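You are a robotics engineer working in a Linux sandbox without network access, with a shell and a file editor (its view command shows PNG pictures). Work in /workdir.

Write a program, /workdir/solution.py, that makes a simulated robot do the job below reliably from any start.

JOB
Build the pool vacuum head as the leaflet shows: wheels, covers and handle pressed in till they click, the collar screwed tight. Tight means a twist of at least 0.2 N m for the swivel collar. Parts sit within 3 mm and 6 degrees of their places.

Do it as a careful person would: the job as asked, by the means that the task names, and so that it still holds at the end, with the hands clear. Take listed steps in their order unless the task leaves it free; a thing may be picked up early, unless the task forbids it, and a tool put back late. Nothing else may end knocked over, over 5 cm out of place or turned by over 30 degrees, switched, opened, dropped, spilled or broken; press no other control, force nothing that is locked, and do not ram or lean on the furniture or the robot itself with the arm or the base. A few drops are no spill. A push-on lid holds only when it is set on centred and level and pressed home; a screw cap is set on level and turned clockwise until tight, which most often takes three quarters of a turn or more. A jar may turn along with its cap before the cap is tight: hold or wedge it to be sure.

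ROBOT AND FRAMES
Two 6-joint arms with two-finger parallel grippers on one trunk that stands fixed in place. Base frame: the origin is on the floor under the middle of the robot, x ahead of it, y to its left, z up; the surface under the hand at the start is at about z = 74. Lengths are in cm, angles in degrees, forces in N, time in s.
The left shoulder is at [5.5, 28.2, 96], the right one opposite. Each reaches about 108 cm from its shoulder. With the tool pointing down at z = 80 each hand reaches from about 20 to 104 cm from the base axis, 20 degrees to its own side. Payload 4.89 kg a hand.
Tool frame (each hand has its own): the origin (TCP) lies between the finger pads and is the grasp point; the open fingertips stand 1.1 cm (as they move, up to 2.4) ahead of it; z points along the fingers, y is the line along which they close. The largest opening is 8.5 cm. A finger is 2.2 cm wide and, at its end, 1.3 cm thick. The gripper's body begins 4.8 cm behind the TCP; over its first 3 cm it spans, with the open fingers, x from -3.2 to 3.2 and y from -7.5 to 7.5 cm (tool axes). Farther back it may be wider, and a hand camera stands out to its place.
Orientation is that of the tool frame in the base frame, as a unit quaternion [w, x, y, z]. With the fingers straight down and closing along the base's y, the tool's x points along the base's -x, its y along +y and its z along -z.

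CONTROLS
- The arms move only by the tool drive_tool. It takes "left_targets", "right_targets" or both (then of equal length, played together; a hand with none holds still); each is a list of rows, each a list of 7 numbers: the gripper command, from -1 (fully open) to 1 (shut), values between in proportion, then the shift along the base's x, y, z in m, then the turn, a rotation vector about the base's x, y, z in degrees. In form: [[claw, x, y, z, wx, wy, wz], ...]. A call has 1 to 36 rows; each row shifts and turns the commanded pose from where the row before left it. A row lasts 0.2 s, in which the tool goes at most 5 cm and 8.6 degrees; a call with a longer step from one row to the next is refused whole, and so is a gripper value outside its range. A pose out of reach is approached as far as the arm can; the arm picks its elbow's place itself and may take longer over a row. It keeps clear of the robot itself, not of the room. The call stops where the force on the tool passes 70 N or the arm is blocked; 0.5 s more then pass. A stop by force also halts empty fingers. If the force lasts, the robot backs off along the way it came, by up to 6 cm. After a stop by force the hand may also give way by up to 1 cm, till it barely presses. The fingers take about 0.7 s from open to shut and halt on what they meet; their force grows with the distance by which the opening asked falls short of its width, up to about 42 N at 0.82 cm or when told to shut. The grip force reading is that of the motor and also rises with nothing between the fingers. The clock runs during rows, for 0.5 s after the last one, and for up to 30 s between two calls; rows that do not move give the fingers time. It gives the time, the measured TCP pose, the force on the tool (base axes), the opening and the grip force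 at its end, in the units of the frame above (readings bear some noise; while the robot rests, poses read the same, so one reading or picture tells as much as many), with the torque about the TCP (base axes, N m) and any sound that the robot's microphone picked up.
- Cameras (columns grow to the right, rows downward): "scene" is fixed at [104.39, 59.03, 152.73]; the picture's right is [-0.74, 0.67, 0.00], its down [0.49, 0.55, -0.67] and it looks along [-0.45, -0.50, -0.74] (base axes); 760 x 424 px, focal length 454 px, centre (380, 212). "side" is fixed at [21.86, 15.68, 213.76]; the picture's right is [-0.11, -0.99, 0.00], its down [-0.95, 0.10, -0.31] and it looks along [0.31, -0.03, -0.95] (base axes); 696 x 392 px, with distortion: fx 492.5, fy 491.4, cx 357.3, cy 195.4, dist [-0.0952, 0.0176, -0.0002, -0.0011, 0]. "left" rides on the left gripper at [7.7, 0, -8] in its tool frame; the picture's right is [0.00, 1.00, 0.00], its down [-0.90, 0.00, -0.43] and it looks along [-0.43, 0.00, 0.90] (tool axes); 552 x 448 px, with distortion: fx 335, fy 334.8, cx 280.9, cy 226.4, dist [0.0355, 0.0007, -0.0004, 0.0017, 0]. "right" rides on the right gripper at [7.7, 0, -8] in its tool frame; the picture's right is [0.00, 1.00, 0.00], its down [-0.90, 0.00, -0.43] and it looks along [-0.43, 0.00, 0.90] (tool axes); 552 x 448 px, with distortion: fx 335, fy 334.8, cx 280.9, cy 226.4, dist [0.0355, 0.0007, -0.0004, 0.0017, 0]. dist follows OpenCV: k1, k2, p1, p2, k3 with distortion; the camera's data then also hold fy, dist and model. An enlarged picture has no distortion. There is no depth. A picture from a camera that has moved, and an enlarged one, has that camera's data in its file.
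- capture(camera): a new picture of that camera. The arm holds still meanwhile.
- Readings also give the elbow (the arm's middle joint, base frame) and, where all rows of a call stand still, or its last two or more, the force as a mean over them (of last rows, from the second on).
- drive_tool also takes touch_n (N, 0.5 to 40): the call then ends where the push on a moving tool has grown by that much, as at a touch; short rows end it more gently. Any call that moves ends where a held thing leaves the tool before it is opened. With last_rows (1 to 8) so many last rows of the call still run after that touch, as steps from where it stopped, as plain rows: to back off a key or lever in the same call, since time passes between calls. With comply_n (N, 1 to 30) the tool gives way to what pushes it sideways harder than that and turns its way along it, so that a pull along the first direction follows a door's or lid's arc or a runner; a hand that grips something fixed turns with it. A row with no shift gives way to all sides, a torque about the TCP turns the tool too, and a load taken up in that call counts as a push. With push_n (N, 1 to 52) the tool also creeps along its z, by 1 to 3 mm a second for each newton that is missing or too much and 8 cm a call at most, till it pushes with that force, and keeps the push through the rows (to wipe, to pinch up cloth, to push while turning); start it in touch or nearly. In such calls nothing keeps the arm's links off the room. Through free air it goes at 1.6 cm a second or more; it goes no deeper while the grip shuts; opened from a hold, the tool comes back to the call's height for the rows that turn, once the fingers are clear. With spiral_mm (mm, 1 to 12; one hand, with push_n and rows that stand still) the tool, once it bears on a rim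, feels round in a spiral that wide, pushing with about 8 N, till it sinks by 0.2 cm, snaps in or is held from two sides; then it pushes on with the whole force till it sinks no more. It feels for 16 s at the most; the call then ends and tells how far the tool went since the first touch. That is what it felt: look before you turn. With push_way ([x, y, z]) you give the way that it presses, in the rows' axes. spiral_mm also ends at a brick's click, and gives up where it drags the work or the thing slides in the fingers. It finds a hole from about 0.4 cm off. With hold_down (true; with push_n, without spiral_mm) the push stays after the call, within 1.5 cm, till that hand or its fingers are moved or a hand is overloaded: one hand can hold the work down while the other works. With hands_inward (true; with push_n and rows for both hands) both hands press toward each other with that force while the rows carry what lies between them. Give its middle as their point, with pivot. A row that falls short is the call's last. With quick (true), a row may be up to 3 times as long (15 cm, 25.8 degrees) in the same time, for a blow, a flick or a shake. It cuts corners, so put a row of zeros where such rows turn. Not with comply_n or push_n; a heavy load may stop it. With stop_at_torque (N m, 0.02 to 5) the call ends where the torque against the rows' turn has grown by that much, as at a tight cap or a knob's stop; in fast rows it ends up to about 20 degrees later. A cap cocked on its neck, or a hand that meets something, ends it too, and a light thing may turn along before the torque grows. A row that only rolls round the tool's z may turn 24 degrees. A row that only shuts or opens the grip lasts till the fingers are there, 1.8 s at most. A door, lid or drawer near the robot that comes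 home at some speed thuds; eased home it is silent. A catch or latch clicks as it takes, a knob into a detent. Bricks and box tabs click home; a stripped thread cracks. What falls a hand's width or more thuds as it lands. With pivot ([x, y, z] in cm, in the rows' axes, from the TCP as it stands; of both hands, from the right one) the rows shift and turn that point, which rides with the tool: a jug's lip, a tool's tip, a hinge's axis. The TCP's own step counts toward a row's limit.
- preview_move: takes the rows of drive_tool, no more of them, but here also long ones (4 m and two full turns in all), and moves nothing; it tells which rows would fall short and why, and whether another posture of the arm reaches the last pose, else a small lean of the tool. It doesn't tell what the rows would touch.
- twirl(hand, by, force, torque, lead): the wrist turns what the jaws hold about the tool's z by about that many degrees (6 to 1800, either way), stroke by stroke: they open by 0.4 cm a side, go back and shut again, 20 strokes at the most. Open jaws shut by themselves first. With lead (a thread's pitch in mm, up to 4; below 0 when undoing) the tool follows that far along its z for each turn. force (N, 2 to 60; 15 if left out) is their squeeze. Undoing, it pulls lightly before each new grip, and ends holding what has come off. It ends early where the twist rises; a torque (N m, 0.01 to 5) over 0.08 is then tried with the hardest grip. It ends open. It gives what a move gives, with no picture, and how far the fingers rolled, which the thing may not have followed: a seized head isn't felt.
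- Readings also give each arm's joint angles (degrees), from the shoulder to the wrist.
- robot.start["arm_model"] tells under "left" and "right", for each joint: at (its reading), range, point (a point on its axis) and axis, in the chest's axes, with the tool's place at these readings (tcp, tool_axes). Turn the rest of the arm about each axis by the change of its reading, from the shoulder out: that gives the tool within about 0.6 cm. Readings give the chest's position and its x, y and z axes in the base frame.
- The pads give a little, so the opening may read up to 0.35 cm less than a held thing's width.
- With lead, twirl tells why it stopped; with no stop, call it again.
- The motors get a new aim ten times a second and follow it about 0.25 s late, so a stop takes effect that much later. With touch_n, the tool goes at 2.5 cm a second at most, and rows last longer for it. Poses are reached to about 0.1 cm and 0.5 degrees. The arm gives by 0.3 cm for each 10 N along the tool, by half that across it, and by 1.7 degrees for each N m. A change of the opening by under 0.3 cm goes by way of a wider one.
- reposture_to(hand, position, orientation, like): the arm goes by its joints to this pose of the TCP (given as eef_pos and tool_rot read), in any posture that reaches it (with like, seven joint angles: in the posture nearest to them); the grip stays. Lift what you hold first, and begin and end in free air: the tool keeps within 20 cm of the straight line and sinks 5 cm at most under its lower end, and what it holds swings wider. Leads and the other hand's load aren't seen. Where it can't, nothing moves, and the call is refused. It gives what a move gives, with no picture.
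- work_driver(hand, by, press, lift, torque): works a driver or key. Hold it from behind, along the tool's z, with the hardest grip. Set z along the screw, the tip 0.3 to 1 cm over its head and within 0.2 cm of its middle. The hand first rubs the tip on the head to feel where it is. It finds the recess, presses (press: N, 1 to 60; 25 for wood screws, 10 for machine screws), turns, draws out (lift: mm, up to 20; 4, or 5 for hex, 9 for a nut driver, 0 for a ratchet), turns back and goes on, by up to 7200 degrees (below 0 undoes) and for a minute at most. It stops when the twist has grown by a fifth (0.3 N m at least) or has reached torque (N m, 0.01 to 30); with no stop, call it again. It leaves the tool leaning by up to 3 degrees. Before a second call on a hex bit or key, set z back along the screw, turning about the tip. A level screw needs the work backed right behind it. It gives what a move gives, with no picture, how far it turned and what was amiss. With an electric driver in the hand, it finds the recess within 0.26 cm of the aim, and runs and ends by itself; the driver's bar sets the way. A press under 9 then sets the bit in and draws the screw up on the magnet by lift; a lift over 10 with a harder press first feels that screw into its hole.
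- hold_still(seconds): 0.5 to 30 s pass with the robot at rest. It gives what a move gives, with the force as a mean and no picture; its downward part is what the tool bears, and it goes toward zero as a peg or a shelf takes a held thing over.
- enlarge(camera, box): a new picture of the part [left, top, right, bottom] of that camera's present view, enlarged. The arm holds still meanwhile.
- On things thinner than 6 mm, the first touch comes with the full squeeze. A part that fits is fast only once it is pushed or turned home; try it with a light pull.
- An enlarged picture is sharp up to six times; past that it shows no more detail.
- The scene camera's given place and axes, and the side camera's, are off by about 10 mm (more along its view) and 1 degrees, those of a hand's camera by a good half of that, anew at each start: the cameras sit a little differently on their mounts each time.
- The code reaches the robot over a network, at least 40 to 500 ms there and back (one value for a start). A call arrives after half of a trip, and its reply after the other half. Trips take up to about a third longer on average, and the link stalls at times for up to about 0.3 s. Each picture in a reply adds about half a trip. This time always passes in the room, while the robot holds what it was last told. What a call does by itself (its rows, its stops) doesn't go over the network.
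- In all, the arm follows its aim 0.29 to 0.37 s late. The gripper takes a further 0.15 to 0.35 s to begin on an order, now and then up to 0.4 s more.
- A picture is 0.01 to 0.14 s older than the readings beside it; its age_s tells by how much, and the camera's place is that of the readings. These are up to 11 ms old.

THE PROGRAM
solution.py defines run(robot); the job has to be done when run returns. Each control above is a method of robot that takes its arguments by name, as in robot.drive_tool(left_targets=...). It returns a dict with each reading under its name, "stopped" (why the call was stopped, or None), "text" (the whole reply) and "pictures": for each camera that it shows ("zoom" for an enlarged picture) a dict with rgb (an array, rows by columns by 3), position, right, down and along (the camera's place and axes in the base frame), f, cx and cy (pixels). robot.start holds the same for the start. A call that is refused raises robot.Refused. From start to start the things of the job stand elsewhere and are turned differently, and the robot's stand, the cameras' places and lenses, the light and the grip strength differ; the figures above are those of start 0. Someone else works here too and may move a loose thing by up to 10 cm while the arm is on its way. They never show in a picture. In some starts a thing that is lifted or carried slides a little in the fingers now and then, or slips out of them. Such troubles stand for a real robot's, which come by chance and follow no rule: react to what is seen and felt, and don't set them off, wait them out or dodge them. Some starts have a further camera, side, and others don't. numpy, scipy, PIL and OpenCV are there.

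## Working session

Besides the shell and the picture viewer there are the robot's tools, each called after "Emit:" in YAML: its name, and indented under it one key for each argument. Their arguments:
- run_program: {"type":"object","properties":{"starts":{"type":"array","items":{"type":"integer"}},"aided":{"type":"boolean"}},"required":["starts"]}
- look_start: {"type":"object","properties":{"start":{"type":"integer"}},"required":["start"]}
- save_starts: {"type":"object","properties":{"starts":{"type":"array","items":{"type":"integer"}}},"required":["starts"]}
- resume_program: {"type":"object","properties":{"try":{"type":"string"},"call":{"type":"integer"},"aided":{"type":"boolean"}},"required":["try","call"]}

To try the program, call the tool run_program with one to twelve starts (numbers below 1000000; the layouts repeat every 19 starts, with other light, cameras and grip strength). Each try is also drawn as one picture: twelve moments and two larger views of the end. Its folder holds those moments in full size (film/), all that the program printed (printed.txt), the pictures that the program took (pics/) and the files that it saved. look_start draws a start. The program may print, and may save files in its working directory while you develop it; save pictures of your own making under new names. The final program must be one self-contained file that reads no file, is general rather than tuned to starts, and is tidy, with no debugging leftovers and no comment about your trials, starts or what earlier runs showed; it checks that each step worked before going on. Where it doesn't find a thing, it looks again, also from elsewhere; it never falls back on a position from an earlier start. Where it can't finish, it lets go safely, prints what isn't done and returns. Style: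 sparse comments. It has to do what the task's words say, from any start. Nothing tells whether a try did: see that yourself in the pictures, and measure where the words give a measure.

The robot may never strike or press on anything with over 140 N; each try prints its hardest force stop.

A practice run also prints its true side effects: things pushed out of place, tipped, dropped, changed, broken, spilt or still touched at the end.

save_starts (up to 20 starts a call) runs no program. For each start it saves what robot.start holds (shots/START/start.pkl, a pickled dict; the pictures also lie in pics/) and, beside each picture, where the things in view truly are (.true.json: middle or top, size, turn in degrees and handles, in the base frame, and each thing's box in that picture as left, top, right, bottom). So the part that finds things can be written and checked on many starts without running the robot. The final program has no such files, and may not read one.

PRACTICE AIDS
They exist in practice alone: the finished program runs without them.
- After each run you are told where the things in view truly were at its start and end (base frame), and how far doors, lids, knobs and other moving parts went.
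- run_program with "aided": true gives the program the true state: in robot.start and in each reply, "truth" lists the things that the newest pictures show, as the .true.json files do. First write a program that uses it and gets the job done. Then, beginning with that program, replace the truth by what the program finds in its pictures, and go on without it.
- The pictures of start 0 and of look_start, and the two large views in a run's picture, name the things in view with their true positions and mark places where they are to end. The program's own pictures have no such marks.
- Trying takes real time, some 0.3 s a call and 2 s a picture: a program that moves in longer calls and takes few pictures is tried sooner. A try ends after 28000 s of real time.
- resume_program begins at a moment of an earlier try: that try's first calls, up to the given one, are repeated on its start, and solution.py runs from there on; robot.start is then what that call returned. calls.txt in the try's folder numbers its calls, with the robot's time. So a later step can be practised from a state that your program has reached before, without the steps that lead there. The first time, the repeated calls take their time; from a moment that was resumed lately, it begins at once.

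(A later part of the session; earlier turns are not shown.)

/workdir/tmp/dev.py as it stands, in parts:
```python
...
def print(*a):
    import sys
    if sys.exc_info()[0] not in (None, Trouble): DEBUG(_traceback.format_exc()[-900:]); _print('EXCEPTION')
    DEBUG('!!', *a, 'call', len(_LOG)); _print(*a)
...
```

```bash
cd /workdir; cat src/e_scene.py src/b_parts.py; cat tmp/dev.py
```

```text
# ---------------------------------------------------------------- what lies on the table

TILTS = [turn(R @ EX, 28) for R in turns(EZ, 8)]
EDGE_ROOM = 14


class Part:
    def __init__(self, kind, T):
        self.kind, self.T = kind, T


def footprint(shape, T):
    return cv2.convexHull(apply(T, shape.skin)[:, :2].astype(np.float32))


def clearest(views, point, count):
    """The nearest views that have the surroundings of the point in sight."""
    around = point + lattice((2, 2, 0), 2)
    open_views = [view for view in views if view.sees(around).mean() > 0.75]
    return sorted(open_views, key=lambda view: np.linalg.norm(view.eye - point))[:count]


def likeness(shape, T, views, others):
    """How well edges and colour bear out a part: grey within its outline, and little grey just outside."""
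    inside, outside = [], []
    for view in views:
        mask = view.silhouette(apply(T, skin) for skin in shape.skins)
        rim = cv2.dilate(mask, np.ones((13, 13))) > cv2.dilate(mask, np.ones((5, 5)))
        inside.append(view.colours['grey'][mask > view.blocked])
        outside.append(view.colours['grey'][rim > view.blocked])
    inside, outside = (np.r_[np.concatenate(flags), 0].mean() for flags in (inside, outside))
    return agreement(shape, T, views, others) * min(2.5 * inside, 1) * (1 - 0.7 * outside)


class Scene:
    def __init__(self):
        self.plate = None
        self.top = None
        self.fixtures = []
        self.loose = []
        self.fitted = []
        self.leads = []

    @property
    def table(self):
        return self.plate[2, 3] - PLATE_HEIGHT

    def on_plate(self, but=()):
        return [(part.kind.shape, self.plate @ part.T) for part in self.fitted if part not in but]

    def parts_near(self, point, reach, but=()):
        things = self.on_plate(but) + [(part.kind.shape, part.T) for part in self.loose if part not in but]
        return [(shape, T) for shape, T in things if np.linalg.norm(T[:3, 3] - point) < reach + shape.radius]

    def unfastened(self, seat):
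        """The fitted parts round a seat that have not clicked in and that no later part covers."""
        near = [part for part in self.fitted if apart(part.T, seat) < 3]
        return [part for part in near if not part.kind.clicks and part.kind is near[-1].kind]

    def missing(self):
        known = [part.kind for part in self.loose + self.fitted]
        return [kind for kind in KINDS if known.count(kind) < len(kind.seats)]

    def open_seats(self, kind):
        return [seat for seat in kind.seats if not any(p.kind is kind and apart(p.T, seat) < 1 for p in self.fitted)]

    def loosen(self, parts):
        for part in parts:
            self.fitted.remove(part)
            self.loose.append(Part(part.kind, self.plate @ part.T))

    def lose(self, part):
        self.loose.remove(part)
        self.leads.append(part.T[:3, 3])

    def review(self, view):
        """Forgets the loose parts whose places the view shows to be bare."""
        for part in self.loose[:]:
            sight = view.eye - part.T[:3, 3]
            points = apply(part.T, part.kind.shape.skin)
            if np.linalg.norm(sight) < 50 and angle_between(sight, EZ) < 55 and view.sees(points).mean() > 0.8:
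                if view.colours['grey'][view.silhouette([points]) > view.blocked].mean() < 0.15:
                    DEBUG('gone', part.kind.name, part.T[:3, 3])
                    self.lose(part)

    def obstacles(self, but=(), beside=()):
        """Points on everything that stands on the table, each with the room to leave round it."""
        things = [(shape, T, 0) for shape, T in [(PLATE, self.plate), *self.on_plate(but)]] + [*self.fixtures, *beside]
        things += [(part.kind.shape, part.T, 0.15) for part in self.loose if part not in but]
        return np.vstack([np.c_[apply(T, shape.skin), np.full(len(shape.skin), pad)] for shape, T, pad in things])

    def from_edge(self, point):
        return cv2.pointPolygonTest(self.top, (float(point[0]), float(point[1])), True)

    def inward(self, point):
        """The shift that takes a point well away from the table's edges."""
        low, high = self.top.min(0)[0] + EDGE_ROOM, self.top.max(0)[0] - EDGE_ROOM
        return np.r_[np.clip(point[:2], low, high) - point[:2], 0]

    def overhangs(self, points):
        """Whether any of the points juts out past the table's ends, where the room is not known."""
        (near, right), (_, left) = self.top.min(0)[0], self.top.max(0)[0]
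        beyond = np.maximum(points[..., 1] - left, right - points[..., 1])
        return (beyond > 3 + 1.5 * np.maximum(near + 12 - points[..., 0], 0)).any(-1)

    def plate_in(self, view, span, depth=0.0, either_way=False, hiding=()):
        """The plate's pose as one view shows it, sought up to span aside and depth along the line of sight."""
        T, shape = self.plate, PLATE.carrying([(part.kind.shape, part.T) for part in self.fitted])
        if span:
            T, _ = sweep([view], PLATE_MARKS, T[:3, 3], span, yaw_of(T) + 2 * np.arange(-span, span + 1), 0.5)
        sight = unit(view.eye - T[:3, 3])
        shifts = np.vstack([lattice((1.2, 1.2, 0), 0.3) + k * sight for k in lattice((depth, 0, 0), 0.8)[:, 0]])
        poses = [turned(T, turn(EZ, a + b)) for a in (0, 180)[:1 + either_way] for b in (-4, -2, 0, 2, 4)]
        held = stiffness((2, 2, depth + 0.03), (0.3 * depth + 0.02, 0.3 * depth + 0.02, 10))
        fits = [fit(shape, T, [view], (0.4, 0.2, 0.12), held, hiding)
                for _, T in search(shape, poses, shifts, [view], hiding)[:2]]
        return max(((agreement(shape, T, [view], hiding), T) for T in fits), key=lambda item: item[0])

    def calibrate_on(self, views):
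        """Fits the plate and the camera's mount to the views, the clearest first; True where all agree."""
        for span, depth in ((8, 3.2), (4, 1.6), (4, 1.6)):
            found = [self.plate_in(view, span, depth, either_way=True) for view in views]
            best = max(score for score, _ in found)
            chosen = [(T, view) for (score, T), view in zip(found, views) if score > 0.75 * best]
            self.plate = calibrate(PLATE, *zip(*chosen))
            for view in views:
                view.update()
            scores = [agreement(PLATE, self.plate, [view]) for view in views]
            DEBUG('calibrated', len(chosen), self.plate[:3, 3], yaw_of(self.plate), views[0].mount[:3, 3], np.array(scores))
            if len(chosen) == len(views) and min(scores) > 0.48:
                return True
        return min(scores) > 0.48

    def find_fixtures(self, views):
        centre = self.plate[:3, 3] - PLATE_HEIGHT * EZ
        self.fixtures = []
        for shape, marks, yaws, pad in ((LEAFLET, LEAFLET_MARKS, range(-60, 61, 4), 2.0),
                                        (HOLDER, HOLDER_MARKS, range(0, 180, 5), 0.05)):
            T, score = sweep(views, marks, centre, 60, yaws)
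            DEBUG('fixture', T[:3, 3], yaw_of(T), score)
            if score > 0.4:
                self.fixtures.append((shape, fit(shape, T, clearest(views, T[:3, 3], 5), (1, 0.5, 0.25)), pad))
        grid = level_grid(centre, 90, 1)
        green = np.uint8(cv2.GaussianBlur(ground_plan(views, 'table', grid), (0, 0), 0.7) > 0.5)
        _, labels, sizes, _ = cv2.connectedComponentsWithStats(cv2.dilate(green, np.ones((5, 5))))
        largest = labels == 1 + sizes[1:, cv2.CC_STAT_AREA].argmax()
        self.top = cv2.convexHull(grid[largest & (green > 0)][:, :2].astype(np.float32))

    def grey_plan(self, views, grid):
        """Where on the grid something grey or white stands."""
        corners = np.c_[self.top[:, 0], np.full(len(self.top), self.table)]
        border = np.vstack([line(a, b, 2)[:, :3] for a, b in zip(corners, np.roll(corners, 1, 0))])
        leaflet = [apply(T, shape.skin) for shape, T, _ in self.fixtures if shape is LEAFLET]
        masks = [cv2.dilate(view.blocked | view.silhouette(leaflet) | 1 - view.silhouette([border]), np.ones((11, 11)))
                 for view in views]
        share = np.maximum(*(ground_plan(views, 'grey', grid + z * EZ, masks) for z in (1.75, 3.1)))
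        plan = np.uint8(cv2.GaussianBlur(share, (0, 0), 0.8) > 0.45)
        cv2.drawContours(plan, cv2.findContours(plan, cv2.RETR_EXTERNAL, cv2.CHAIN_APPROX_NONE)[0], -1, 1, -1)
        return plan

    def recognise(self, places, kinds, views, fallen):
        """The likeliest part at one of the places, with its score; a fallen one may lie any way and higher up."""
        seed = places.mean(0)
        views, others = clearest(views, seed + 1.5 * EZ, 4), self.parts_near(seed, 6)
        if not views:
            return 0, None
        shifts = np.vstack([places - seed + z * EZ for z in ((0, 0.7, 1.4, 2.0) if fallen else (0,))])

        def likeliest(choices, count):
            guesses = [(score, kind, T) for kind, poses in choices
                       for score, T in search(kind.shape, poses, shifts, views[:3], others)[:2]]
            return [(kind, T) for _, kind, T in sorted(guesses, key=lambda guess: -guess[0])[:count]]

        def leaning(kind, T):
            T = fit(kind.shape, T, views, (0.5, 0.3, 0.2, 0.12), FREE, others)
            return 0.9 * likeness(kind.shape, T, views, others), Part(kind, T)

        choices = [(kind, [shifted(T, seed) for T in headings]) for kind in kinds
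                   for headings in (kind.headings if fallen or kind is WHEEL else kind.headings[:1])]
        found = []
        for kind, T in likeliest(choices, 8 if fallen else 5):
            T = fit(kind.shape, T, views, (0.4, 0.25, 0.15), LEVEL, others)
            found.append((likeness(kind.shape, T, views, others), Part(kind, T)))
            if (fallen or kind is WHEEL) and len(views) > 1:
                score, part = leaning(kind, T)
                if abs(part.T[2, 3] - T[2, 3]) > 0.5 or angle_between(part.T[2, :3], T[2, :3]) > 10:
                    found.append((score, part))
        if fallen and len(views) > 2 and max(score for score, _ in found) < 0.45:
            choices = [(kind, [shifted(turned(T, R), seed + 0.6 * EZ) for T in headings[::2] for R in TILTS])
                       for kind in kinds if kind is not HANDLE for headings in kind.headings]
            found += [leaning(kind, T) for kind, T in likeliest(choices, 4)]
        DEBUG('seed', seed[:2], len(views), [(round(s, 2), p.kind.name) for s, p in sorted(found, key=lambda i: -i[0])[:4]])
        return max(found, key=lambda item: item[0])

    def find_parts(self, views, centre, span, fallen):
        """Adds the missing parts that the views show; returns the places of grey things not recognised."""
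        step = 0.4
        grid = level_grid(np.array([*centre[:2], self.table]), span, step)
        plan = self.grey_plan(views, grid)

        def erase(shape, T):
            outline = np.rint((footprint(shape, T) - grid[0, 0, :2]) / step).astype(np.int32)[..., ::-1]
            cv2.fillConvexPoly(plan, outline, 0)
            cv2.polylines(plan, [outline], True, 0, 5)

        for thing in self.parts_near(centre, 2 * span):
            erase(*thing)
        doubts = []
        while self.missing():
            count, labels, sizes, _ = cv2.connectedComponentsWithStats(plan, connectivity=4)
            if count < 2 or sizes[1:, cv2.CC_STAT_AREA].max() * step ** 2 < 2:
                break
            blob = labels == 1 + sizes[1:, cv2.CC_STAT_AREA].argmax()
            inner = cv2.distanceTransform(np.uint8(blob), cv2.DIST_L2, 3)
            places = grid[cv2.dilate(np.uint8(inner > min(0.7 * inner.max(), 3)), np.ones((3, 3))) > 0]
            score, part = self.recognise(places[::len(places) // 400 + 1], self.missing(), views, fallen)
            if score > 0.35 and all(apart(part.T, T) > 1.6 for _, T in self.parts_near(part.T[:3, 3], 3)):
                self.loose.append(part)
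                erase(part.kind.shape, part.T)
            else:
                doubts.append(places.mean(0))
                plan[blob] = 0
        return doubts


# ---------------------------------------------------------------- the kit

PLATE_HEIGHT = 1.4
SLOTS = [(x, y) for x in (-14, 14) for y in (-4, 4)]
BAYS = (-8.3, 8.3)
BOSS, FORK = (0, 2.6), (0, -5.2)
COLLAR_SET_ON, COLLAR_TIGHT = 1.85, 1.3
ALONG_X, ALONG_Y = turn(EY, 90), turn(EX, 90)


def plate_shape():
    """Origin in the middle of the top face, x along its length, y toward the boss."""
    holes = [Solid((0.873, 2.163, 2), (x, y, 0)) for x, y in SLOTS] + [Solid((1.54, 3), (*BOSS, 0))]
    solids = [Solid((16.48, 7.57, 0.235), (0, 0, -0.235), holes=holes),
              Solid((2.49, 0.85), (*BOSS, 0.85), holes=[holes[-1], Solid((2.11, 1), (*BOSS, 2.15))])]
    edges = [rectangle(16.48, 7.57, (0, 0, z), 1.2, 0.4) for z in (0, -0.47)]
    edges += [rectangle(0.873, 2.163, (x, y, 0)) for x, y in SLOTS]
    edges += [ring(r, (*BOSS, z)) for r, z in ((2.43, 1.7), (2.233, 1.7), (2.11, 1.15), (1.54, 1.15), (2.49, 0))]
    for x, y, z in [(*slot, 1.455) for slot in SLOTS] + [(*FORK, 2.22)]:
        for side in (x - 1.12, x + 1.12):
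            solids += [Solid((0.28, 1.4, 0.35), (side, y, 0.35)), Solid((0.28, 1.0, z / 2), (side, y, z / 2))]
            edges += [rectangle(0.245, 0.162, (side, y + s, z), 0.03, 0.1) for s in (-0.827, 0.827)]
    for x in BAYS:
        solids.append(Solid((2.375, 2.375, 0.23), (x, 0, 0.23), holes=[Solid((2.087, 2.087, 1), (x, 0, 0))]))
        edges += [rectangle(2.375, 2.375, (x, 0, 0)), rectangle(2.087, 2.087, (x, 0, 0), 0.3)]
    return Shape(solids, edges)


def wheel_shape():
    tyre, axle = Solid((2.0, 0.55), R=ALONG_X), Solid((0.3, 1.58), R=ALONG_X)
    rim = Solid((1.846, 0.704), R=ALONG_X, holes=[Solid((1.6, 1), R=ALONG_X)])
    rings = ((2.0, 0.55, 0.2), (1.846, 0.704, 0.2), (1.6, 0.704, 0.2), (0.3, 1.58, 0.1))
    edges = [ring(r, (s * x, 0, 0), ALONG_X, step) for r, x, step in rings for s in (-1, 1)]
    return Shape([tyre, rim, axle], edges, [tyre, axle], EX)


def weight_shape():
    return Shape([Solid((2.0, 0.9, 0.9))], [box_edges(1.98, 0.878, 0.878)])


def cover_shape():
    shell = Solid((2.8, 2.8, 1.15), holes=[Solid((2.45, 2.45, 1.15), (0, 0, -0.35))])
    return Shape([shell], [box_edges(2.775, 2.775, 1.125), rectangle(2.45, 2.45, (0, 0, -1.15))])


def swivel_shape():
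    bore = [Solid((1.546, 3))]
    tube, flange = Solid((1.85, 2.0), holes=bore), Solid((2.05, 0.245), (0, 0, -1.755), holes=bore)
    rings = ((1.76, 2), (1.546, 2), (1.546, -2), (2.05, -2), (2.05, -1.51), (1.85, -1.51))
    return Shape([tube, flange], [ring(r, (0, 0, z)) for r, z in rings], [tube, flange], EZ)


def collar_shape():
    body = Solid((2.87, 0.91), holes=[Solid((1.91, 2)), Solid((2.55, 0.91), (0, 0, -0.35))])
    rings = ((2.87, 0.91), (1.91, 0.91), (1.91, 0.56), (2.87, -0.91), (2.55, -0.91))
    return Shape([body], [ring(r, (0, 0, z)) for r, z in rings], [body], EZ)


def handle_shape():
    shaft, lug = Solid((1.35, 4.1), (0, 0, 1.8)), Solid((0.68, 1.06, 1.8), (0, 0, -4.1))
    pin, buttons = Solid((0.27, 1.56), (0, 0, -4.5), ALONG_X), Solid((0.33, 1.52), (0, 0, 3.98), ALONG_Y)
    edges = [rectangle(0.68, 1.06, (0, 0, -5.9)), ring(1.22, (0, 0, 5.9))]
    for s in (-1, 1):
        edges += [line((s * 0.68, y, -5.8), (s * 0.68, y, -2.9)) for y in (-1.06, 1.06)]
        edges += [ring(0.27, (s * 1.56, 0, -4.5), ALONG_X, 0.1), ring(0.33, (0, s * 1.52, 3.98), ALONG_Y, 0.1)]
    return Shape([shaft, lug, pin, buttons], edges, [shaft, pin, buttons])


def leaflet_shape():
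    """Origin in the middle of the foot of the board, which leans back along x."""
    R = turn(EY, 30)
    edges = [line((0, -21, 0.1), (0, 21, 0.1), 0.6)]
    edges += [line((0, y, 0), end + [0, y, 0], 0.6) for y in (-21, 21) for end in (34 * R[:, 2], 20 * EX)]
    return Shape([Solid((0.15, 21, 17.3), R @ [0.15, 0, 17.3], R), Solid((10, 21, 0.1), (10, 0, 0.1))], edges, step=1.5)


def leaflet_marks():
    board = np.array([(0.58 * z, y, z) for z in (1, 4, 8) for y in np.linspace(-19, 19, 11)])
    around = np.array([(x, y, 0) for x in (-1.2, -2.5) for y in np.linspace(-19, 19, 11)]
                      + [(0.58 * z, y, z) for z in (1, 4, 8) for y in (-24, -22.5, 22.5, 24)])
    return [('white', 0.5, board), ('table', -0.5, board), ('table', 0.5, around), ('grey', -0.5, around)]


def slab_marks(colour, hx, hy, z):
    inside = np.vstack([rectangle(hx - d, hy - d, (0, 0, z), step=1.5) for d in (0.6, 2)])
    around = np.vstack([rectangle(hx + d, hy + d, (0, 0, z), step=1.5) for d in (1, 2)])
    return [(colour, 1, inside[:, :3]), (colour, -1, around[:, :3])]


def turns(axis, count):
    return [turn(axis, 360 * k / count) for k in range(count)]


class Kind:
    """A sort of part, with its origin in its middle and its axes as it sits on the plate.

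    seats: its places on the plate; rise: how far above a seat it first can touch;
    likes: the turns that map it onto itself; rests: how it can lie other than upright;
    grips: (point, closing direction, width, cost).
    """

    def __init__(self, name, shape, seats, rise, likes, rests, grips, clicks=False):
        self.name, self.shape, self.rise, self.grips, self.clicks = name, shape, rise, grips, clicks
        self.seats = [pose(at) for at in seats]
        self.likes = np.array([pose(R=R) for R in likes])
        self.rests = [pose(-shape.lowest(pose(R=R)) * EZ, R) for R in [np.eye(3), *rests]]
        self.headings = [self.turned_about(rest) for rest in self.rests]

    def turned_about(self, rest):
        """The rest turned about the vertical, leaving out turns that look alike."""
        found = []
        for yaw in range(0, 360, 15):
            T = turned(rest, turn(EZ, yaw))
            if not any(np.abs(other @ self.likes - T).max((1, 2)).min() < 0.02 for other in found):
                found.append(T)
        return found


PLATE, PLATE_MARKS = plate_shape(), slab_marks('blue', 16.5, 7.6, 0)
LEAFLET, LEAFLET_MARKS = leaflet_shape(), leaflet_marks()
HOLDER = Shape([Solid((5.5, 10.75, 0.65), (0, 0, 0.65))], [box_edges(5.5, 10.75, 0.65, (0, 0, 0.65))])
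HOLDER_MARKS = slab_marks('wood', 5.5, 10.75, 1.3)
TIPPED = [turn(EY, 90), turn(EY, 180)]
WHEEL = Kind('wheel', wheel_shape(), [(x, y, 0.7) for x, y in SLOTS], 2.75,
             [a @ b for a in turns(EZ, 2) for b in turns(EX, 30)], [turn(EY, 32), turn(EY, 61)],
             [((0, 0, 0), EY, 3.95, 0), ((0, 0, 0), EX, 3.15, 20)], clicks=True)
WEIGHT = Kind('weight', weight_shape(), [(x, y, 0.9) for x in BAYS for y in (1.1, -1.1)], 1.8,
              [a @ b for a in turns(EZ, 2) for b in turns(EX, 4)], TIPPED[:1],
              [((0, 0.3, 0), EX, 4.0, 0), ((0, 0, 0), EY, 1.8, 20)])
COVER = Kind('cover', cover_shape(), [(x, 0, 1.15) for x in BAYS], 1.8, turns(EZ, 4), TIPPED,
             [((0, 0, z), EY, 5.6, 30 * abs(z)) for z in (0, 0.6, -0.6)], clicks=True)
SWIVEL = Kind('swivel', swivel_shape(), [(*BOSS, 3.15)], 0.6, turns(EZ, 24), [turn(EY, 87), turn(EY, 180)],
              [((0, 0, 0.3), EY, 3.7, 0)])
COLLAR = Kind('collar', collar_shape(), [(*BOSS, COLLAR_SET_ON)], 4.2, turns(EZ, 24), TIPPED,
              [((0, 0, z), EY, 5.85, 30 * abs(z)) for z in (0, 0.6, -0.6)])
HANDLE = Kind('handle', handle_shape(), [(*FORK, 5.9)], 2.25, turns(EZ, 2),
              [turn(EY, 90) @ turn(EZ, a) for a in (45, 135, 0, 90)],
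              [((0, 0, 2.4), EX, 2.7, 0)] + [((0, 0, 0.6), R @ EX, 2.7, 10) for R in turns(EZ, 24)[:12]],
              clicks=True)
KINDS = (WHEEL, WEIGHT, COVER, SWIVEL, COLLAR, HANDLE)


import pickle as _pickle, time as _time, traceback as _traceback
np.set_printoptions(suppress=True, linewidth=200, legacy='1.25')
_OUT = []
def DEBUG(*a):
    _OUT.append(' '.join(str(np.round(x, 2) if isinstance(x, (np.ndarray, float, np.floating)) else x) for x in a))
_print = print
def print(*a):
    import sys
    if sys.exc_info()[0] not in (None, Trouble): DEBUG(_traceback.format_exc()[-900:]); _print('EXCEPTION')
    DEBUG('!!', *a, 'call', len(_LOG)); _print(*a)
_run = run
class _Logged:
    def __init__(s, robot):
        s._r = robot; s.start = robot.start; s.Refused = robot.Refused; s.log = [('start', {}, robot.start)]
    def __getattr__(s, name):
        f = getattr(s._r, name)
        def g(**k):
            try: r = f(**k)
            except s.Refused as e:
                s.log.append((name, k, {'refused': str(e)})); raise
            s.log.append((name, k, r)); return r
        return g
_Job_init = Job.__init__
def _init(self, robot):
    _Job_init(self, robot); globals()['_JOB'] = self
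Job.__init__ = _init
def run(robot):
    w = _Logged(robot); t0 = _time.process_time(); w0 = _time.time()
    globals()['_LOG'] = w.log
    try: _run(w)
    except BaseException: print(_traceback.format_exc()[-900:])
    finally:
        _pickle.dump(w.log, open('log.pkl', 'wb'))
        j = _JOB; sc = j.scene
        _pickle.dump(dict(plate=sc.plate, top=sc.top, fixtures=[('LEAFLET' if s is LEAFLET else 'HOLDER', T, p) for s, T, p in sc.fixtures],
            loose=[(p.kind.name, p.T) for p in sc.loose], fitted=[(p.kind.name, p.T) for p in sc.fitted], mover=j.rig.mover and j.rig.mover.side,
            hands={h.side: dict(mount=h.mount, opening=h.opening, aim=h.aim, width=h.width, part=h.part and (h.part.kind.name, h.part.T)) for h in j.hands}), open('state.pkl', 'wb'))
        open('debug.txt', 'w').write('\n'.join(_OUT) + '\n')
        _print('calls', len(w.log), 'cpu %.0f' % (_time.process_time() - t0), 'wall %.0f' % (_time.time() - w0), 't', j.rig.reading['t'])
```

```bash
cd /workdir; ls runs/020_start2019; cat runs/020_start2019/debug.txt | head -70; sed -n 40,62p runs/020_start2019/calls.txt | cut -c1-260
```

```text
calls.txt
debug.txt
film.png
printed.txt
solution.py
state.pkl
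calibrated 4 [ 66.33 -21.79  75.4 ] -89.9 [ 0.1  -0.13 -0.11] [0.74 0.75 0.69 0.7 ]
calibrated 4 [ 66.28 -21.81  75.39] -90.16 [ 0.45  0.68 -0.18] [0.74 0.74 0.64 0.74]
fixture [102.28 -13.81  73.99] -4.0 0.75
fixture [73.28  6.19 73.99] 90.0 0.91
seed [ 88.4  -35.42] 4 [(0.53, 'handle'), (0.53, 'handle'), (0.5, 'cover'), (0.49, 'cover')]
seed [ 89.28 -35.74] 4 [(0.56, 'cover'), (0.55, 'cover'), (0.15, 'wheel'), (0.14, 'weight')]
seed [ 83.12 -57.61] 4 [(0.65, 'cover'), (0.65, 'cover'), (0.23, 'weight'), (0.2, 'weight')]
seed [ 81.53 -18.98] 4 [(0.64, 'collar'), (0.12, 'wheel'), (0.11, 'wheel'), (0.1, 'wheel')]
seed [ 96.56 -23.47] 4 [(0.46, 'swivel'), (0.17, 'wheel'), (0.16, 'wheel'), (0.14, 'wheel')]
seed [78.99 -3.94] 4 [(0.56, 'wheel'), (0.55, 'wheel'), (0.28, 'wheel'), (0.26, 'wheel')]
seed [89.83 -4.49] 4 [(0.52, 'wheel'), (0.51, 'wheel'), (0.25, 'wheel'), (0.24, 'wheel')]
seed [74.24 20.82] 4 [(0.58, 'wheel'), (0.58, 'wheel'), (0.31, 'wheel'), (0.27, 'wheel')]
seed [ 85.55 -33.92] 4 [(0.08, 'wheel'), (0.07, 'weight'), (0.07, 'wheel'), (0.05, 'weight')]
seed [ 55.47 -24.59] 4 [(0.69, 'weight'), (0.68, 'weight'), (0.14, 'wheel'), (0.13, 'wheel')]
seed [58.86  2.62] 4 [(0.56, 'wheel'), (0.56, 'wheel'), (0.23, 'wheel'), (0.19, 'weight')]
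seed [ 61.32 -44.73] 4 [(0.7, 'weight'), (0.7, 'weight')]
seed [ 85.21 -27.03] 4 [(0.72, 'weight'), (0.72, 'weight')]
seed [ 59.97 -57.74] 2 [(0.65, 'weight'), (0.65, 'weight')]
wheel right [79.01 -3.87 75.99] cost 5.63 lean 0.0 t 62.7 call 37
  refine [0.55 0.55] [-0.   -0.03] -1.2
  gap 3.9 [-0.09 -0.08 -0.01]
  plate 0.59 [0.05 0.02 0.01] -0.08
  held [0.74 0.72 0.66 0.66] [ 0.08  0.05 -0.    0.    0.    0.13] [ 0.08  0.05 -0.    0.    0.    0.13]
  lowered 0.02 [-0.11  0.04  0.02] [0.2, -1.9, 0.0] snap
  plate 0.68 [-0.05  0.08  0.02] -0.09
wheel right [58.94  2.63 75.99] cost 5.06 lean 0.0 t 116.9 call 49
  refine [0.54 0.54] [-0.09 -0.03] -0.54
  gap 0.0 [-0.01  0.08  0.05]
!! fitting the wheel: the fingers did not close on it call 54
wheel right [90.23 -4.55 75.99] cost 9.36 lean 12.0 t 143.8 call 62
  refine [0.56 0.56] [-0.07  0.01] -0.6
  gap 4.02 [ 0.11 -0.01  0.01]
  plate 0.58 [0.01 0.05 0.02] -0.08
  held [0.76 0.73 0.69 0.69] [ 0.01  0.03 -0.    0.    0.   -0.1 ] [ 0.01  0.03 -0.   -0.    0.   -0.11]
  lowered 0.0 [0.01 0.   0.  ] [-0.8, 0.2, 1.2] snap
  plate 0.7 [ 0.02 -0.04  0.02] -0.03
wheel left [74.3  20.98 75.99] cost 8.58 lean 0.0 t 169.0 call 74
  refine [0.57 0.57] [ 0.13 -0.03] -0.54
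  gap 3.93 [ 0.1  -0.02  0.14]
  plate 0.65 [0.02 0.1  0.03] 0.2
  held [0.78 0.75 0.71 0.71] [-0.06 -0.09 -0.    0.    0.    0.01] [-0.06 -0.09 -0.    0.    0.    0.01]
  lowered 0.01 [0.02 0.03 0.01] [0.6, 0.0, 0.2] snap
  plate 0.7 [ 0.02 -0.02  0.02] 0.05
seed [ 60.36 -13.62] 3 [(0.19, 'wheel'), (0.17, 'wheel'), (0.16, 'wheel'), (0.15, 'wheel')]
seed [ 99.62 -21.16] 1 [(0.26, 'wheel'), (0.22, 'wheel'), (0.21, 'wheel'), (0.21, 'wheel')]
seed [ 84.89 -33.15] 4 [(0.1, 'wheel'), (0.06, 'wheel'), (0.06, 'wheel'), (0.05, 'wheel')]
seed [ 60.36 -13.71] 3 [(0.09, 'wheel'), (0.09, 'wheel'), (0.08, 'wheel'), (0.07, 'wheel')]
!! fitting the wheel: none is to be seen call 122
seed [ 60.36 -12.02] 3 [(0.17, 'wheel'), (0.14, 'wheel'), (0.13, 'wheel'), (0.12, 'wheel')]
seed [ 84.76 -33.22] 4 [(0.1, 'wheel'), (0.05, 'wheel'), (0.05, 'wheel'), (0.04, 'wheel')]
seed [ 99.4  -20.98] 1 [(0.26, 'wheel'), (0.23, 'wheel'), (0.22, 'wheel'), (0.21, 'wheel')]
seed [ 60.36 -14.42] 3 [(0.11, 'wheel'), (0.1, 'wheel'), (0.09, 'wheel'), (0.09, 'wheel')]
!! fitting the wheel: none is to be seen call 158
seed [ 60.36 -12.02] 3 [(0.17, 'wheel'), (0.15, 'wheel'), (0.14, 'wheel'), (0.14, 'wheel')]
seed [ 84.76 -33.22] 4 [(0.06, 'wheel'), (0.06, 'wheel'), (0.05, 'wheel'), (0.05, 'wheel')]
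seed [ 99.4  -20.98] 1 [(0.22, 'wheel'), (0.21, 'wheel'), (0.2, 'wheel'), (0.18, 'wheel')]
!! fitting the wheel: none is to be seen call 194
seed [ 60.36 -12.02] 3 [(0.18, 'wheel'), (0.15, 'wheel'), (0.15, 'wheel'), (0.14, 'wheel')]
seed [ 84.76 -33.02] 4 [(0.07, 'wheel'), (0.05, 'wheel'), (0.05, 'wheel'), (0.04, 'wheel')]
seed [ 99.4  -20.98] 1 [(0.25, 'wheel'), (0.23, 'wheel'), (0.23, 'wheel'), (0.21, 'wheel')]
seed [ 60.36 -14.82] 3 [(0.11, 'wheel'), (0.09, 'wheel'), (0.09, 'wheel'), (0.08, 'wheel')]
!! fitting the wheel: none is to be seen call 230
seed [ 60.36 -13.99] 2 [(0.17, 'wheel'), (0.13, 'wheel'), (0.09, 'wheel'), (0.08, 'wheel')]
seed [ 84.93 -33.18] 4 [(0.08, 'wheel'), (0.06, 'wheel'), (0.06, 'wheel'), (0.05, 'wheel')]
seed [ 99.22 -20.76] 1 [(0.27, 'wheel'), (0.23, 'wheel'), (0.21, 'wheel'), (0.2, 'wheel')]
!! fitting the wheel: none is to be seen call 266
seed [ 60.36 -13.02] 3 [(0.18, 'wheel'), (0.17, 'wheel'), (0.17, 'wheel'), (0.16, 'wheel')]
seed [ 99.36 -20.82] 1 [(0.26, 'wheel'), (0.21, 'wheel'), (0.21, 'wheel'), (0.18, 'wheel')]
seed [ 84.76 -33.02] 4 [(0.05, 'wheel'), (0.05, 'wheel'), (0.04, 'wheel'), (0.04, 'wheel')]
seed [ 60.56 -13.42] 3 [(0.1, 'wheel'), (0.1, 'wheel'), (0.09, 'wheel'), (0.09, 'wheel')]
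40 99.5 s drive_tool
41 101.7 s drive_tool
42 105.6 s drive_tool
43 105.9 s capture
44 107.9 s drive_tool
45 113.8 s drive_tool
46 115.3 s drive_tool
47 116.9 s drive_tool
48 117.1 s capture
49 121.6 s drive_tool
50 121.8 s capture
51 123.7 s drive_tool
52 125.9 s drive_tool
53 128.0 s drive_tool
54 129.7 s drive_tool
55 131.2 s drive_tool
56 135.6 s drive_tool
57 135.8 s capture
58 138.8 s drive_tool
59 139.0 s capture
60 143.8 s drive_tool
61 144.0 s capture
62 147.2 s drive_tool
```

View /workdir/runs/020_start2019/film.png

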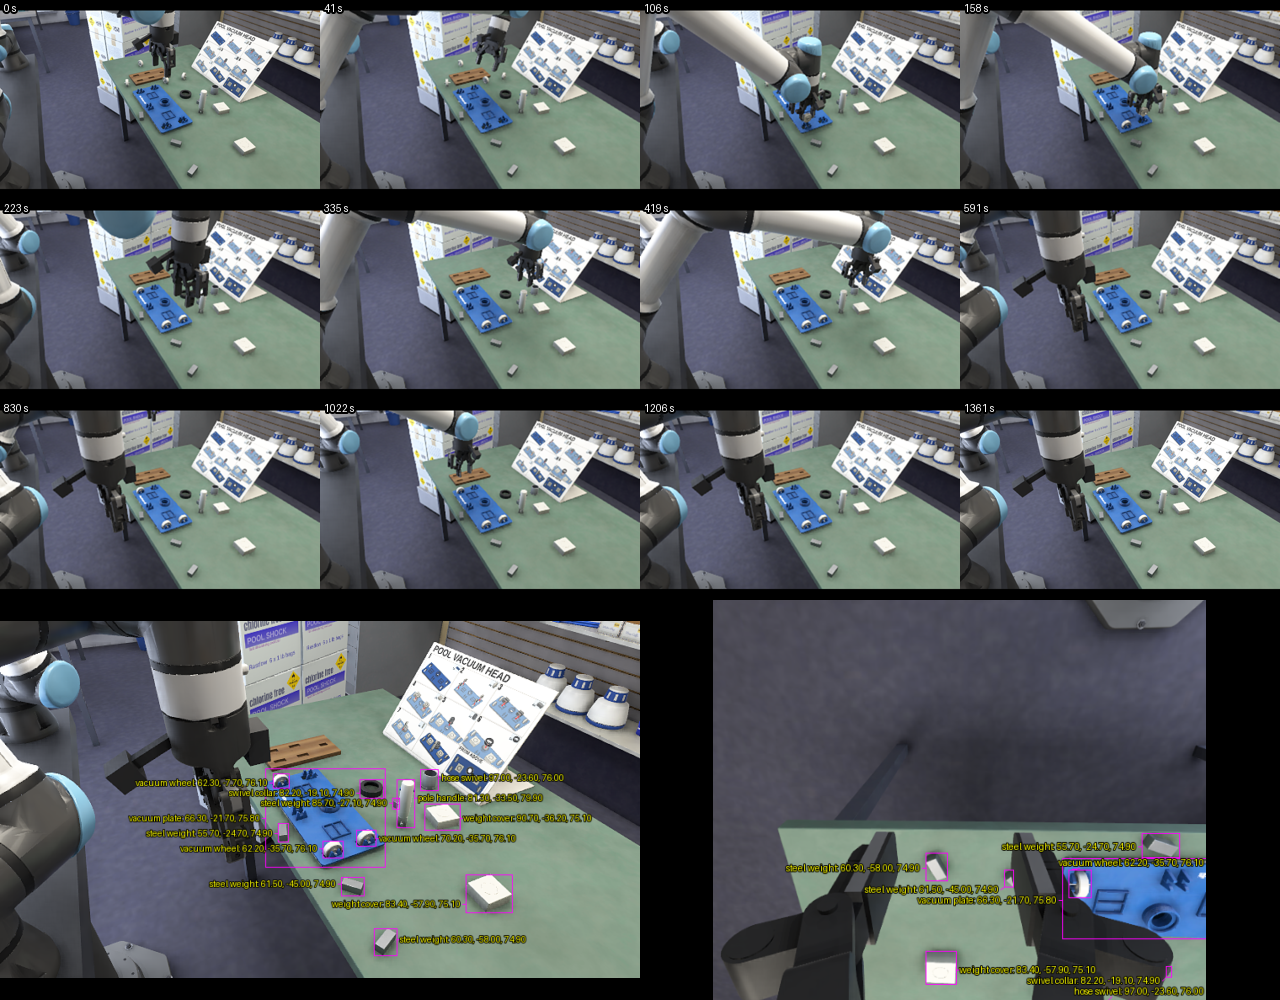

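```bash
cd /workdir; cat tmp/resume.py; cat tmp/state.py; cat tmp/lib.py; cat tmp/t_rand.py; cat tmp/t_dry.py
```

```text
def restore(robot, run):
    log = _pickle.load(open(f'/workdir/runs/{run}/log.pkl', 'rb')); st = _pickle.load(open(f'/workdir/runs/{run}/state.pkl', 'rb'))
    now = robot.start; robot.start = log[0][2]; job = Job(robot); job.rig.reading = now if 'left_eef_pos' in now else [r for n, k, r in log if 'left_eef_pos' in r][-1]
    K = {k.name: k for k in KINDS}; sc = job.scene
    sc.plate, sc.top = st['plate'], st['top']; sc.fixtures = [(globals()[n], T, p) for n, T, p in st['fixtures']]
    sc.loose = [Part(K[n], T) for n, T in st['loose']]; sc.fitted = [Part(K[n], T) for n, T in st['fitted']]
    for h in job.hands:
        d = st['hands'][h.side]; h.mount[:] = d['mount']; h.opening, h.aim, h.width = d['opening'], d['aim'], d['width']
        h.part = d['part'] and Part(K[d['part'][0]], d['part'][1])
        if h.side == st['mover']: job.rig.mover = h
    return job
def rep(h, tag, r=None):
    r = r or h.rig.reading
    _print(tag, 't', r['t'], h.T[:3, 3].round(2), 'yaw %.1f' % lean_and_yaw(h.T)[1], 'F', h.read('ft_force'), 'M', h.read('ft_torque'), 'gap', h.gap, r.get('heard') or '', (r['stopped'] or '')[:200])
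def tr(h):
    r = h.rig.call('capture', camera=h.side)
    _print('   truth', [(t['name'].split()[-1], t['centre'], t['yaw'], t['tilt']) for t in r['truth'] if t['name'].split()[-1] in ('collar', 'plate', 'swivel')])
exec(open('tmp/lib.py').read())
_LOG=[]
def job_of(run):
    log=pickle.load(open(f'/workdir/runs/{run}/log.pkl','rb')); st=pickle.load(open(f'/workdir/runs/{run}/state.pkl','rb'))
    rb=Rb(); rb.start=log[0][2]; j=Job(rb); sc=j.scene
    j.rig.reading=[r for n,k,r in log if 'left_eef_pos' in r][-1]
    sc.plate,sc.top=st['plate'],st['top']; sc.fixtures=[(LEAFLET if n=='LEAFLET' else HOLDER,T,p) for n,T,p in st['fixtures']]
    sc.loose=[Part(KN[n],T) for n,T in st['loose']]; sc.fitted=[Part(KN[n],T) for n,T in st['fitted']]
    for h in j.hands: h.mount[:]=st['hands'][h.side]['mount']; h.aim=h.T
    return j,log
import pickle,json,time,glob,sys,os
from PIL import Image
for _f in sorted(glob.glob('/workdir/src/[a-y]_*.py')): exec(compile(open(_f).read(),_f,'exec'))
def truth(s,cam='scene'):
    return json.load(open(f'/workdir/shots/{s%19}/pics/000_{cam}.true.json'))['things']
class Rb:
    Refused=RuntimeError
def start(s): return pickle.load(open(f'/workdir/shots/{s}/start.pkl','rb'))
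def drawn(v,things,k=1,mask=False):
    im=cv2.resize(np.clip(v.smooth,0,255).astype('u1'),None,fx=k,fy=k,interpolation=cv2.INTER_CUBIC)
    if mask:
        m=cv2.resize(v.blocked,None,fx=k,fy=k)>0; im[m]=(im[m]*0.6+[100,100,0]).astype('u1')
    for sh,T in things:
        _,px,_,_=v.outline(sh,T)
        for p in px: cv2.circle(im,tuple(int(x) for x in ((p+.5)*k-.5)*16),10,(255,0,0),-1,cv2.LINE_AA,4)
    return im
def sheet(ims,name,n=3):
    h=max(i.shape[0] for i in ims); w=max(i.shape[1] for i in ims); out=np.zeros((h*-(-len(ims)//n),w*n,3),'u1')
    for k,i in enumerate(ims): out[k//n*h:k//n*h+i.shape[0],k%n*w:k%n*w+i.shape[1]]=i
    Image.fromarray(out).save(name)
def load(run):
    log=pickle.load(open(f'/workdir/runs/{run}/log.pkl','rb')); rb=Rb(); rb.start=log[0][2]; rig=Rig(rb)
    H={s:Hand(rig,s) for s in('left','right')}; V={'left':[],'right':[]}
    for n,k,r in log[1:]:
        if 'left_eef_pos' in r: rig.reading=r
        if n=='capture': V[k['camera']].append(H[k['camera']].view(r['pictures'][k['camera']]))
    return log,rig,H,V
def calibrated(run):
    fn=f'/workdir/tmp/cal_{run}.pkl'; log,rig,H,V=load(run)
    if os.path.exists(fn): m,T=pickle.load(open(fn,'rb'))
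    else:
        tr=[x for x in log[0][2]['truth'] if 'plate' in x['name']][0]; near=pose([*tr['centre'][:2],75.4],turn(EZ,tr['yaw']))
        for s in V: T=calibrate(PLATE,[plate_in(v,near) for v in V[s][:4]],V[s][:4])
        m={s:H[s].mount for s in H}; pickle.dump((m,T),open(fn,'wb'))
    for s in H:
        H[s].mount[:]=m[s]
        for v in V[s]: v.update()
    return log,rig,H,V,T
def painted(v):
    c=v.colours; im=np.zeros(v.smooth.shape,'u1')
    for k,col in dict(table=(0,90,0),blue=(0,0,255),wood=(160,90,0),grey=(130,130,130),white=(255,255,255)).items(): im[c[k]]=col
    return im
def DEBUG(*a): print(*[np.round(x,2) if isinstance(x,(np.ndarray,float,np.floating)) else x for x in a])
NAMES={'wheel':'wheel','weight':'weight','cover':'cover','swivel':'swivel','collar':'collar','handle':'handle'}
def compare(scene,things):
    out=[]
    for t in things:
        n=t['name'].split()[-1]
        if n not in NAMES: continue
        p=min(scene.loose,key=lambda p:np.linalg.norm(p.T[:3,3]-t['centre'])); d=p.T[:3,3]-t['centre']
        per={'wheel':180,'weight':180,'cover':90,'handle':180}.get(n); dy=((yaw_of(p.T)-t['yaw']+per/2)%per-per/2) if per else 0
        ok=p.kind.name==n and np.linalg.norm(d)<.35 and abs(dy)<6
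        out.append(f"{n}:{np.linalg.norm(d):.2f}/{dy:.0f}"+('' if ok else f' BAD({p.kind.name} {d.round(1)} tilt {angle_between(p.T[:3,2],EZ):.0f} true {t["tilt"]})'))
    print(' '.join(out))
np.set_printoptions(suppress=True,linewidth=200,legacy='1.25')

KN={k.name:k for k in KINDS}
def replay(run):
    """yields (index, hand, view, reply) for each capture, with final mounts"""
    log=pickle.load(open(f'/workdir/runs/{run}/log.pkl','rb')); st=pickle.load(open(f'/workdir/runs/{run}/state.pkl','rb'))
    rb=Rb(); rb.start=log[0][2]; rig=Rig(rb); H={s:Hand(rig,s) for s in('left','right')}
    for s in H: H[s].mount[:]=st['hands'][s]['mount']
    for i,(n,k,r) in enumerate(log):
        if 'left_eef_pos' in r: rig.reading=r
        if n=='capture' and k['camera'] in H: yield i,H[k['camera']],(lambda h=H[k['camera']],p=r['pictures'][k['camera']]:h.view(p)),r
def true_parts(r):
    return [(KN[t['name'].split()[-1]],pose(t['centre'],turn(EZ,t['yaw'])),t) for t in r.get('truth') or [] if t['name'].split()[-1] in KN]
def crop(v,things,point,half=70,k=4):
    im=drawn(v,things,k); c=(v.project(point)[0]*k).astype(int); im=np.pad(im,((400,400),(400,400),(0,0)))
    return im[c[1]+400-half*k:c[1]+400+half*k,c[0]+400-half*k:c[0]+400+half*k]
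import sys
__name__='x'; exec(open('tmp/t_plan.py').read())
_LOG=[]; DEBUG=lambda *a:0
def place(h,T):
    q=Rotation.from_matrix(T[:3,:3]).as_quat(); h.rig.reading=dict(h.rig.reading,**{h.side+'_eef_pos':list(T[:3,3]),h.side+'_tool_rot':[q[3],*q[:3]]}); h.aim=T
def follow(self,poses,**o):
    self.take_over(); path=[self.aim]+poses
    for A,B in zip(path,path[1:]):
        assert apart(A,B)<=5.001 and np.linalg.norm(turn_vector(B[:3,:3]@A[:3,:3].T))<=8.6,'row too long'
        if not self.solve(B).spare>-0.5: OUT.append('UNREACH')
    if poses: place(self,poses[-1])
Hand.follow=follow; Hand.holds=property(lambda s:s.part is not None); Hand.gap=property(lambda s:s.width if s.part else s.opening)
Hand.grip=lambda s,o:setattr(s,'opening',o); Hand.drive=lambda s,*a,**k:None
Job.look=lambda s,h:None; Job.refine=lambda *a:True; Job.see_plate=lambda *a:0; Job.see_held=lambda *a:0; Job.inspect=lambda *a:0
def lower(s,h,goal,*a): place(h,goal); return 0
Job.lower=lower; Job.press=lambda s,h:setattr(h,'heard','snap'); Job.screw=lambda s,h,g:(place(h,s.scene.plate@g),True)[1]; Job.collar_height=lambda *a:1.25
Job.find_missing=lambda *a:0; Scene.lose=lambda *a:0; Job.survey=lambda s:0
_relay=Job.relay
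def relay(s,*a,**k):
    r=_relay(s,*a,**k)
    if r: OUT.append('R'+s.scene.loose[-1].kind.name[:3]+str(k.get('margin','')))
    return r
Job.relay=relay
def gap(sc,p):
    ob=sc.obstacles([p]); ob=ob[ob[:,2]<sc.table+13]; P=apply(p.T,p.kind.shape.skin)[:,:2]
    return cKDTree(ob[:,:2]).query(P)[0].min()
def randomise(sc,rng,pool):
    parts=sc.loose; sc.loose=[]
    if rng.random()<.3: sc.plate=turned(sc.plate,turn(EZ,180))
    sc.plate=turned(sc.plate,turn(EZ,rng.normal(0,3)))
    for p in [parts[i] for i in rng.permutation(len(parts))]:
        for _ in range(400):
            d=pool[p.kind.name][rng.integers(len(pool[p.kind.name]))]+rng.normal(0,3,2)
            rest=p.kind.rests[2 if p.kind is WHEEL and rng.random()<.04 else 0]
            p.T=shifted(turned(rest,turn(EZ,rng.uniform(0,360))),np.array([*(sc.plate[:2,3]+d),sc.table]))
            inside=PLATE.distance(apply(inverse(sc.plate),np.array([[*p.T[:2,3],75.2]])))[0]<1 or any(s.distance(apply(inverse(T),np.array([[*p.T[:2,3],74.1]])))[0]<1 for s,T,_ in sc.fixtures)
            if not inside and p.T[0,3]<107 and gap(sc,p)>1.5 and sc.from_edge(p.T[:3,3])>4 and all(gap_l(T,p) for s,T,_ in sc.fixtures if s is LEAFLET): break
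        sc.loose.append(p)
def gap_l(T,p): return apply(inverse(T),p.T[:3,3])[0]<-6 or abs(apply(inverse(T),p.T[:3,3])[1])>26
if not os.path.exists('tmp/pool.pkl'):
    pool={k.name:[] for k in KINDS}; gaps=[]
    for s in range(19):
        sc,H=scene_of(s); gaps+=[gap(sc,p) for p in sc.loose]
        for p in sc.loose: pool[p.kind.name].append(p.T[:2,3]-sc.plate[:2,3])
    pickle.dump(pool,open('tmp/pool.pkl','wb')); print(np.percentile(gaps,[0,2,10,50]))
pool=pickle.load(open('tmp/pool.pkl','rb'))
_p=print
def print(*a): OUT.append(str(a[0])[:90])
def one(n):
    global OUT,j
    s=n%19; sc,H=scene_of(s); rb=Rb(); rb.start=start(s); j=Job(rb); j.hands=H; j.rig=H[0].rig; j.scene=sc; OUT=[]; t=time.time()
    if n>=19: randomise(sc,np.random.default_rng(n),pool)
    for st in (j.build,j.withdraw):
        try: st()
        except Trouble as e: OUT.append('STOP '+str(e))
    _p(n,'OK' if not j.steps_left() else 'FAIL',dict(Counter(OUT)),f'{time.time()-t:.0f}s',flush=True)
if sys.argv[0].endswith('t_rand.py'):
    for n in map(int,sys.argv[1:]): one(n)
__name__='x'; exec(open('tmp/t_plan.py').read())
_LOG=[]
def dry(s,edit=None):
    global DEBUG
    DEBUG=lambda *a:0
    sc,H=scene_of(s); rb=Rb(); rb.start=start(s); j=Job(rb); j.hands=H; j.rig=H[0].rig; j.scene=sc; out=[]; t=time.time()
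    if edit: edit(sc)
    def pick(p): sc.loose.remove(p.part); j.cur=p; j.rig.mover=p.hand
    def mount(p,seat): pick(p); sc.fitted.append(Part(p.part.kind,seat)); out.append(f'{p.part.kind.name[:3]} '+say(p))
    def set_down(h,spots):
        p=j.cur; _,T=Planner(sc,h).placing(p.part.kind,p.grasp,p.width,spots)
        out.append(f'RELAY {p.part.kind.name} {p.part.T[:2,3].round()}->{T[:3,3].round(1)} '+say(p)); sc.loose.append(Part(p.part.kind,T))
    j.pick,j.mount,j.set_down=pick,mount,set_down; j.find_missing=lambda k:0
    for kind in KINDS:
        for _ in range(len(kind.seats)+5):
            if sc.open_seats(kind) and any(p.kind is kind for p in sc.loose):
                try: j.advance(kind)
                except Trouble as e: out.append(f'TROUBLE {kind.name} {e}'); break
    print(s,' | '.join(o for o in out if 'lean 0/0' not in o or 'RELAY' in o),'LEFT',[p.kind.name for p in sc.loose],f'{time.time()-t:.0f}s',flush=True)
if sys.argv[0].endswith('t_dry.py'):
    for s in map(int,sys.argv[1:]): dry(s)
```

```bash
cd /workdir; cp solution.py tmp/dev_020.py; cat > solution.py <<'EOF'
def run(robot):
    def show(tag, r):
        print(tag, 't', r['t'] if 't' in r else '', [(t['name'], t['centre'], t.get('yaw'), t.get('tilt')) for t in r.get('truth') or [] if 'wheel' in t['name']], r.get('right_eef_pos'), r.get('right_finger_gap'), r.get('heard'))
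    show('start', robot.start)
    for k in range(3):
        show('right', robot.capture(camera='right'))
        show('scene', robot.capture(camera='scene'))
        robot.hold_still(seconds=0.5)
EOF
```

```text
(no output)
```

Emit:
resume_program:
  try: "020_start2019"
  call: 52
  aided: true

```text
start 2019: the program ran to its end; ended at 132 s after 9 calls; force stops 0; side effects: vac wheel2 on the floor; picture: runs/021_start2019/film.png
truly, at the start (base frame, cm): vacuum plate middle [66.3, -21.8, 75.8], turned -90.0 degrees; steel weight middle [60.3, -58.0, 74.9], turned 24.0 degrees; steel weight middle [85.7, -27.1, 74.9], turned -164.0 degrees; steel weight middle [55.7, -24.7, 74.9], turned -110.0 degrees; steel weight middle [61.5, -45.0, 74.9], turned 131.0 degrees; hose swivel middle [97.0, -23.6, 76.0], turned 69.0 degrees; vacuum wheel middle [74.3, 20.9, 76.0], turned 15.0 degrees; vacuum wheel middle [79.0, -3.9, 76.0], turned 12.0 degrees; vacuum wheel middle [58.9, 2.6, 76.0], turned -20.0 degrees; vacuum wheel middle [90.2, -4.6, 76.0], turned -53.0 degrees; weight cover middle [90.7, -36.2, 75.1], turned 170.0 degrees; weight cover middle [83.4, -57.9, 75.1], turned -2.0 degrees; swivel collar middle [82.2, -19.1, 74.9], turned -136.0 degrees; pole handle middle [81.3, -33.5, 79.9], turned -129.0 degrees; parts holder middle [73.8, 6.0, 74.6], turned -90.0 degrees
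truly, at the end (base frame, cm): vacuum plate middle [66.3, -21.7, 75.8], turned -90.0 degrees; steel weight middle [60.3, -58.0, 74.9], turned 24.0 degrees; steel weight middle [85.7, -27.1, 74.9], turned -164.0 degrees; steel weight middle [55.7, -24.7, 74.9], turned -110.0 degrees; steel weight middle [61.5, -45.0, 74.9], turned 131.0 degrees; hose swivel middle [97.0, -23.6, 76.0], turned 69.0 degrees; vacuum wheel middle [74.3, 20.9, 76.0], turned 15.0 degrees; vacuum wheel middle [62.2, -35.7, 76.1], turned 90.0 degrees; vacuum wheel middle [3.1, -38.8, 2.0], turned -52.0 degrees; vacuum wheel middle [90.2, -4.6, 76.0], turned -53.0 degrees; weight cover middle [90.7, -36.2, 75.1], turned 170.0 degrees; weight cover middle [83.4, -57.9, 75.1], turned -2.0 degrees; swivel collar middle [82.2, -19.1, 74.9], turned -136.0 degrees; pole handle middle [81.3, -33.5, 79.9], turned -129.0 degrees; parts holder middle [73.8, 6.0, 74.6], turned -90.0 degrees
start t 126.0 [('vacuum wheel', [74.3, 20.9, 76.0], 15.0, 0), ('vacuum wheel', [62.2, -35.7, 76.1], 90.0, 1), ('vacuum wheel', [3.3, -38.6, 2.0], -52.0, 76), ('vacuum wheel', [90.2, -4.6, 76.0], -53.0, 0)] [58.9, 2.67, 78.1] 5.81 thud, thud
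right t  [('vacuum wheel', [74.3, 20.9, 76.0], 15.0, 0), ('vacuum wheel', [62.2, -35.7, 76.1], 90.0, 1), ('vacuum wheel', [3.1, -38.8, 2.0], -52.0, 85), ('vacuum wheel', [90.2, -4.6, 76.0], -53.0, 0)] None None None
scene t  [('vacuum wheel', [74.3, 20.9, 76.0], 15.0, 0), ('vacuum wheel', [62.2, -35.7, 76.1], 90.0, 1), ('vacuum wheel', [3.1, -38.8, 2.0], -52.0, 85), ('vacuum wheel', [90.2, -4.6, 76.0], -53.0, 0)] None None None
right t  [('vacuum wheel', [74.3, 20.9, 76.0], 15.0, 0), ('vacuum wheel', [62.2, -35.7, 76.1], 90.0, 1), ('vacuum wheel', [3.1, -38.8, 2.0], -52.0, 85), ('vacuum wheel', [90.2, -4.6, 76.0], -53.0, 0)] None None None
scene t  [('vacuum wheel', [74.3, 20.9, 76.0], 15.0, 0), ('vacuum wheel', [62.2, -35.7, 76.1], 90.0, 1), ('vacuum wheel', [3.1, -38.8, 2.0], -52.0, 85), ('vacuum wheel', [90.2, -4.6, 76.0], -53.0, 0)] None None None
right t  [('vacuum wheel', [74.3, 20.9, 76.0], 15.0, 0), ('vacuum wheel', [62.2, -35.7, 76.1], 90.0, 1), ('vacuum wheel', [3.1, -38.8, 2.0], -52.0, 85), ('vacuum wheel', [90.2, -4.6, 76.0], -53.0, 0)] None None None
scene t  [('vacuum wheel', [74.3, 20.9, 76.0], 15.0, 0), ('vacuum wheel', [62.2, -35.7, 76.1], 90.0, 1), ('vacuum wheel', [3.1, -38.8, 2.0], -52.0, 85), ('vacuum wheel', [90.2, -4.6, 76.0], -53.0, 0)] None None None
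```

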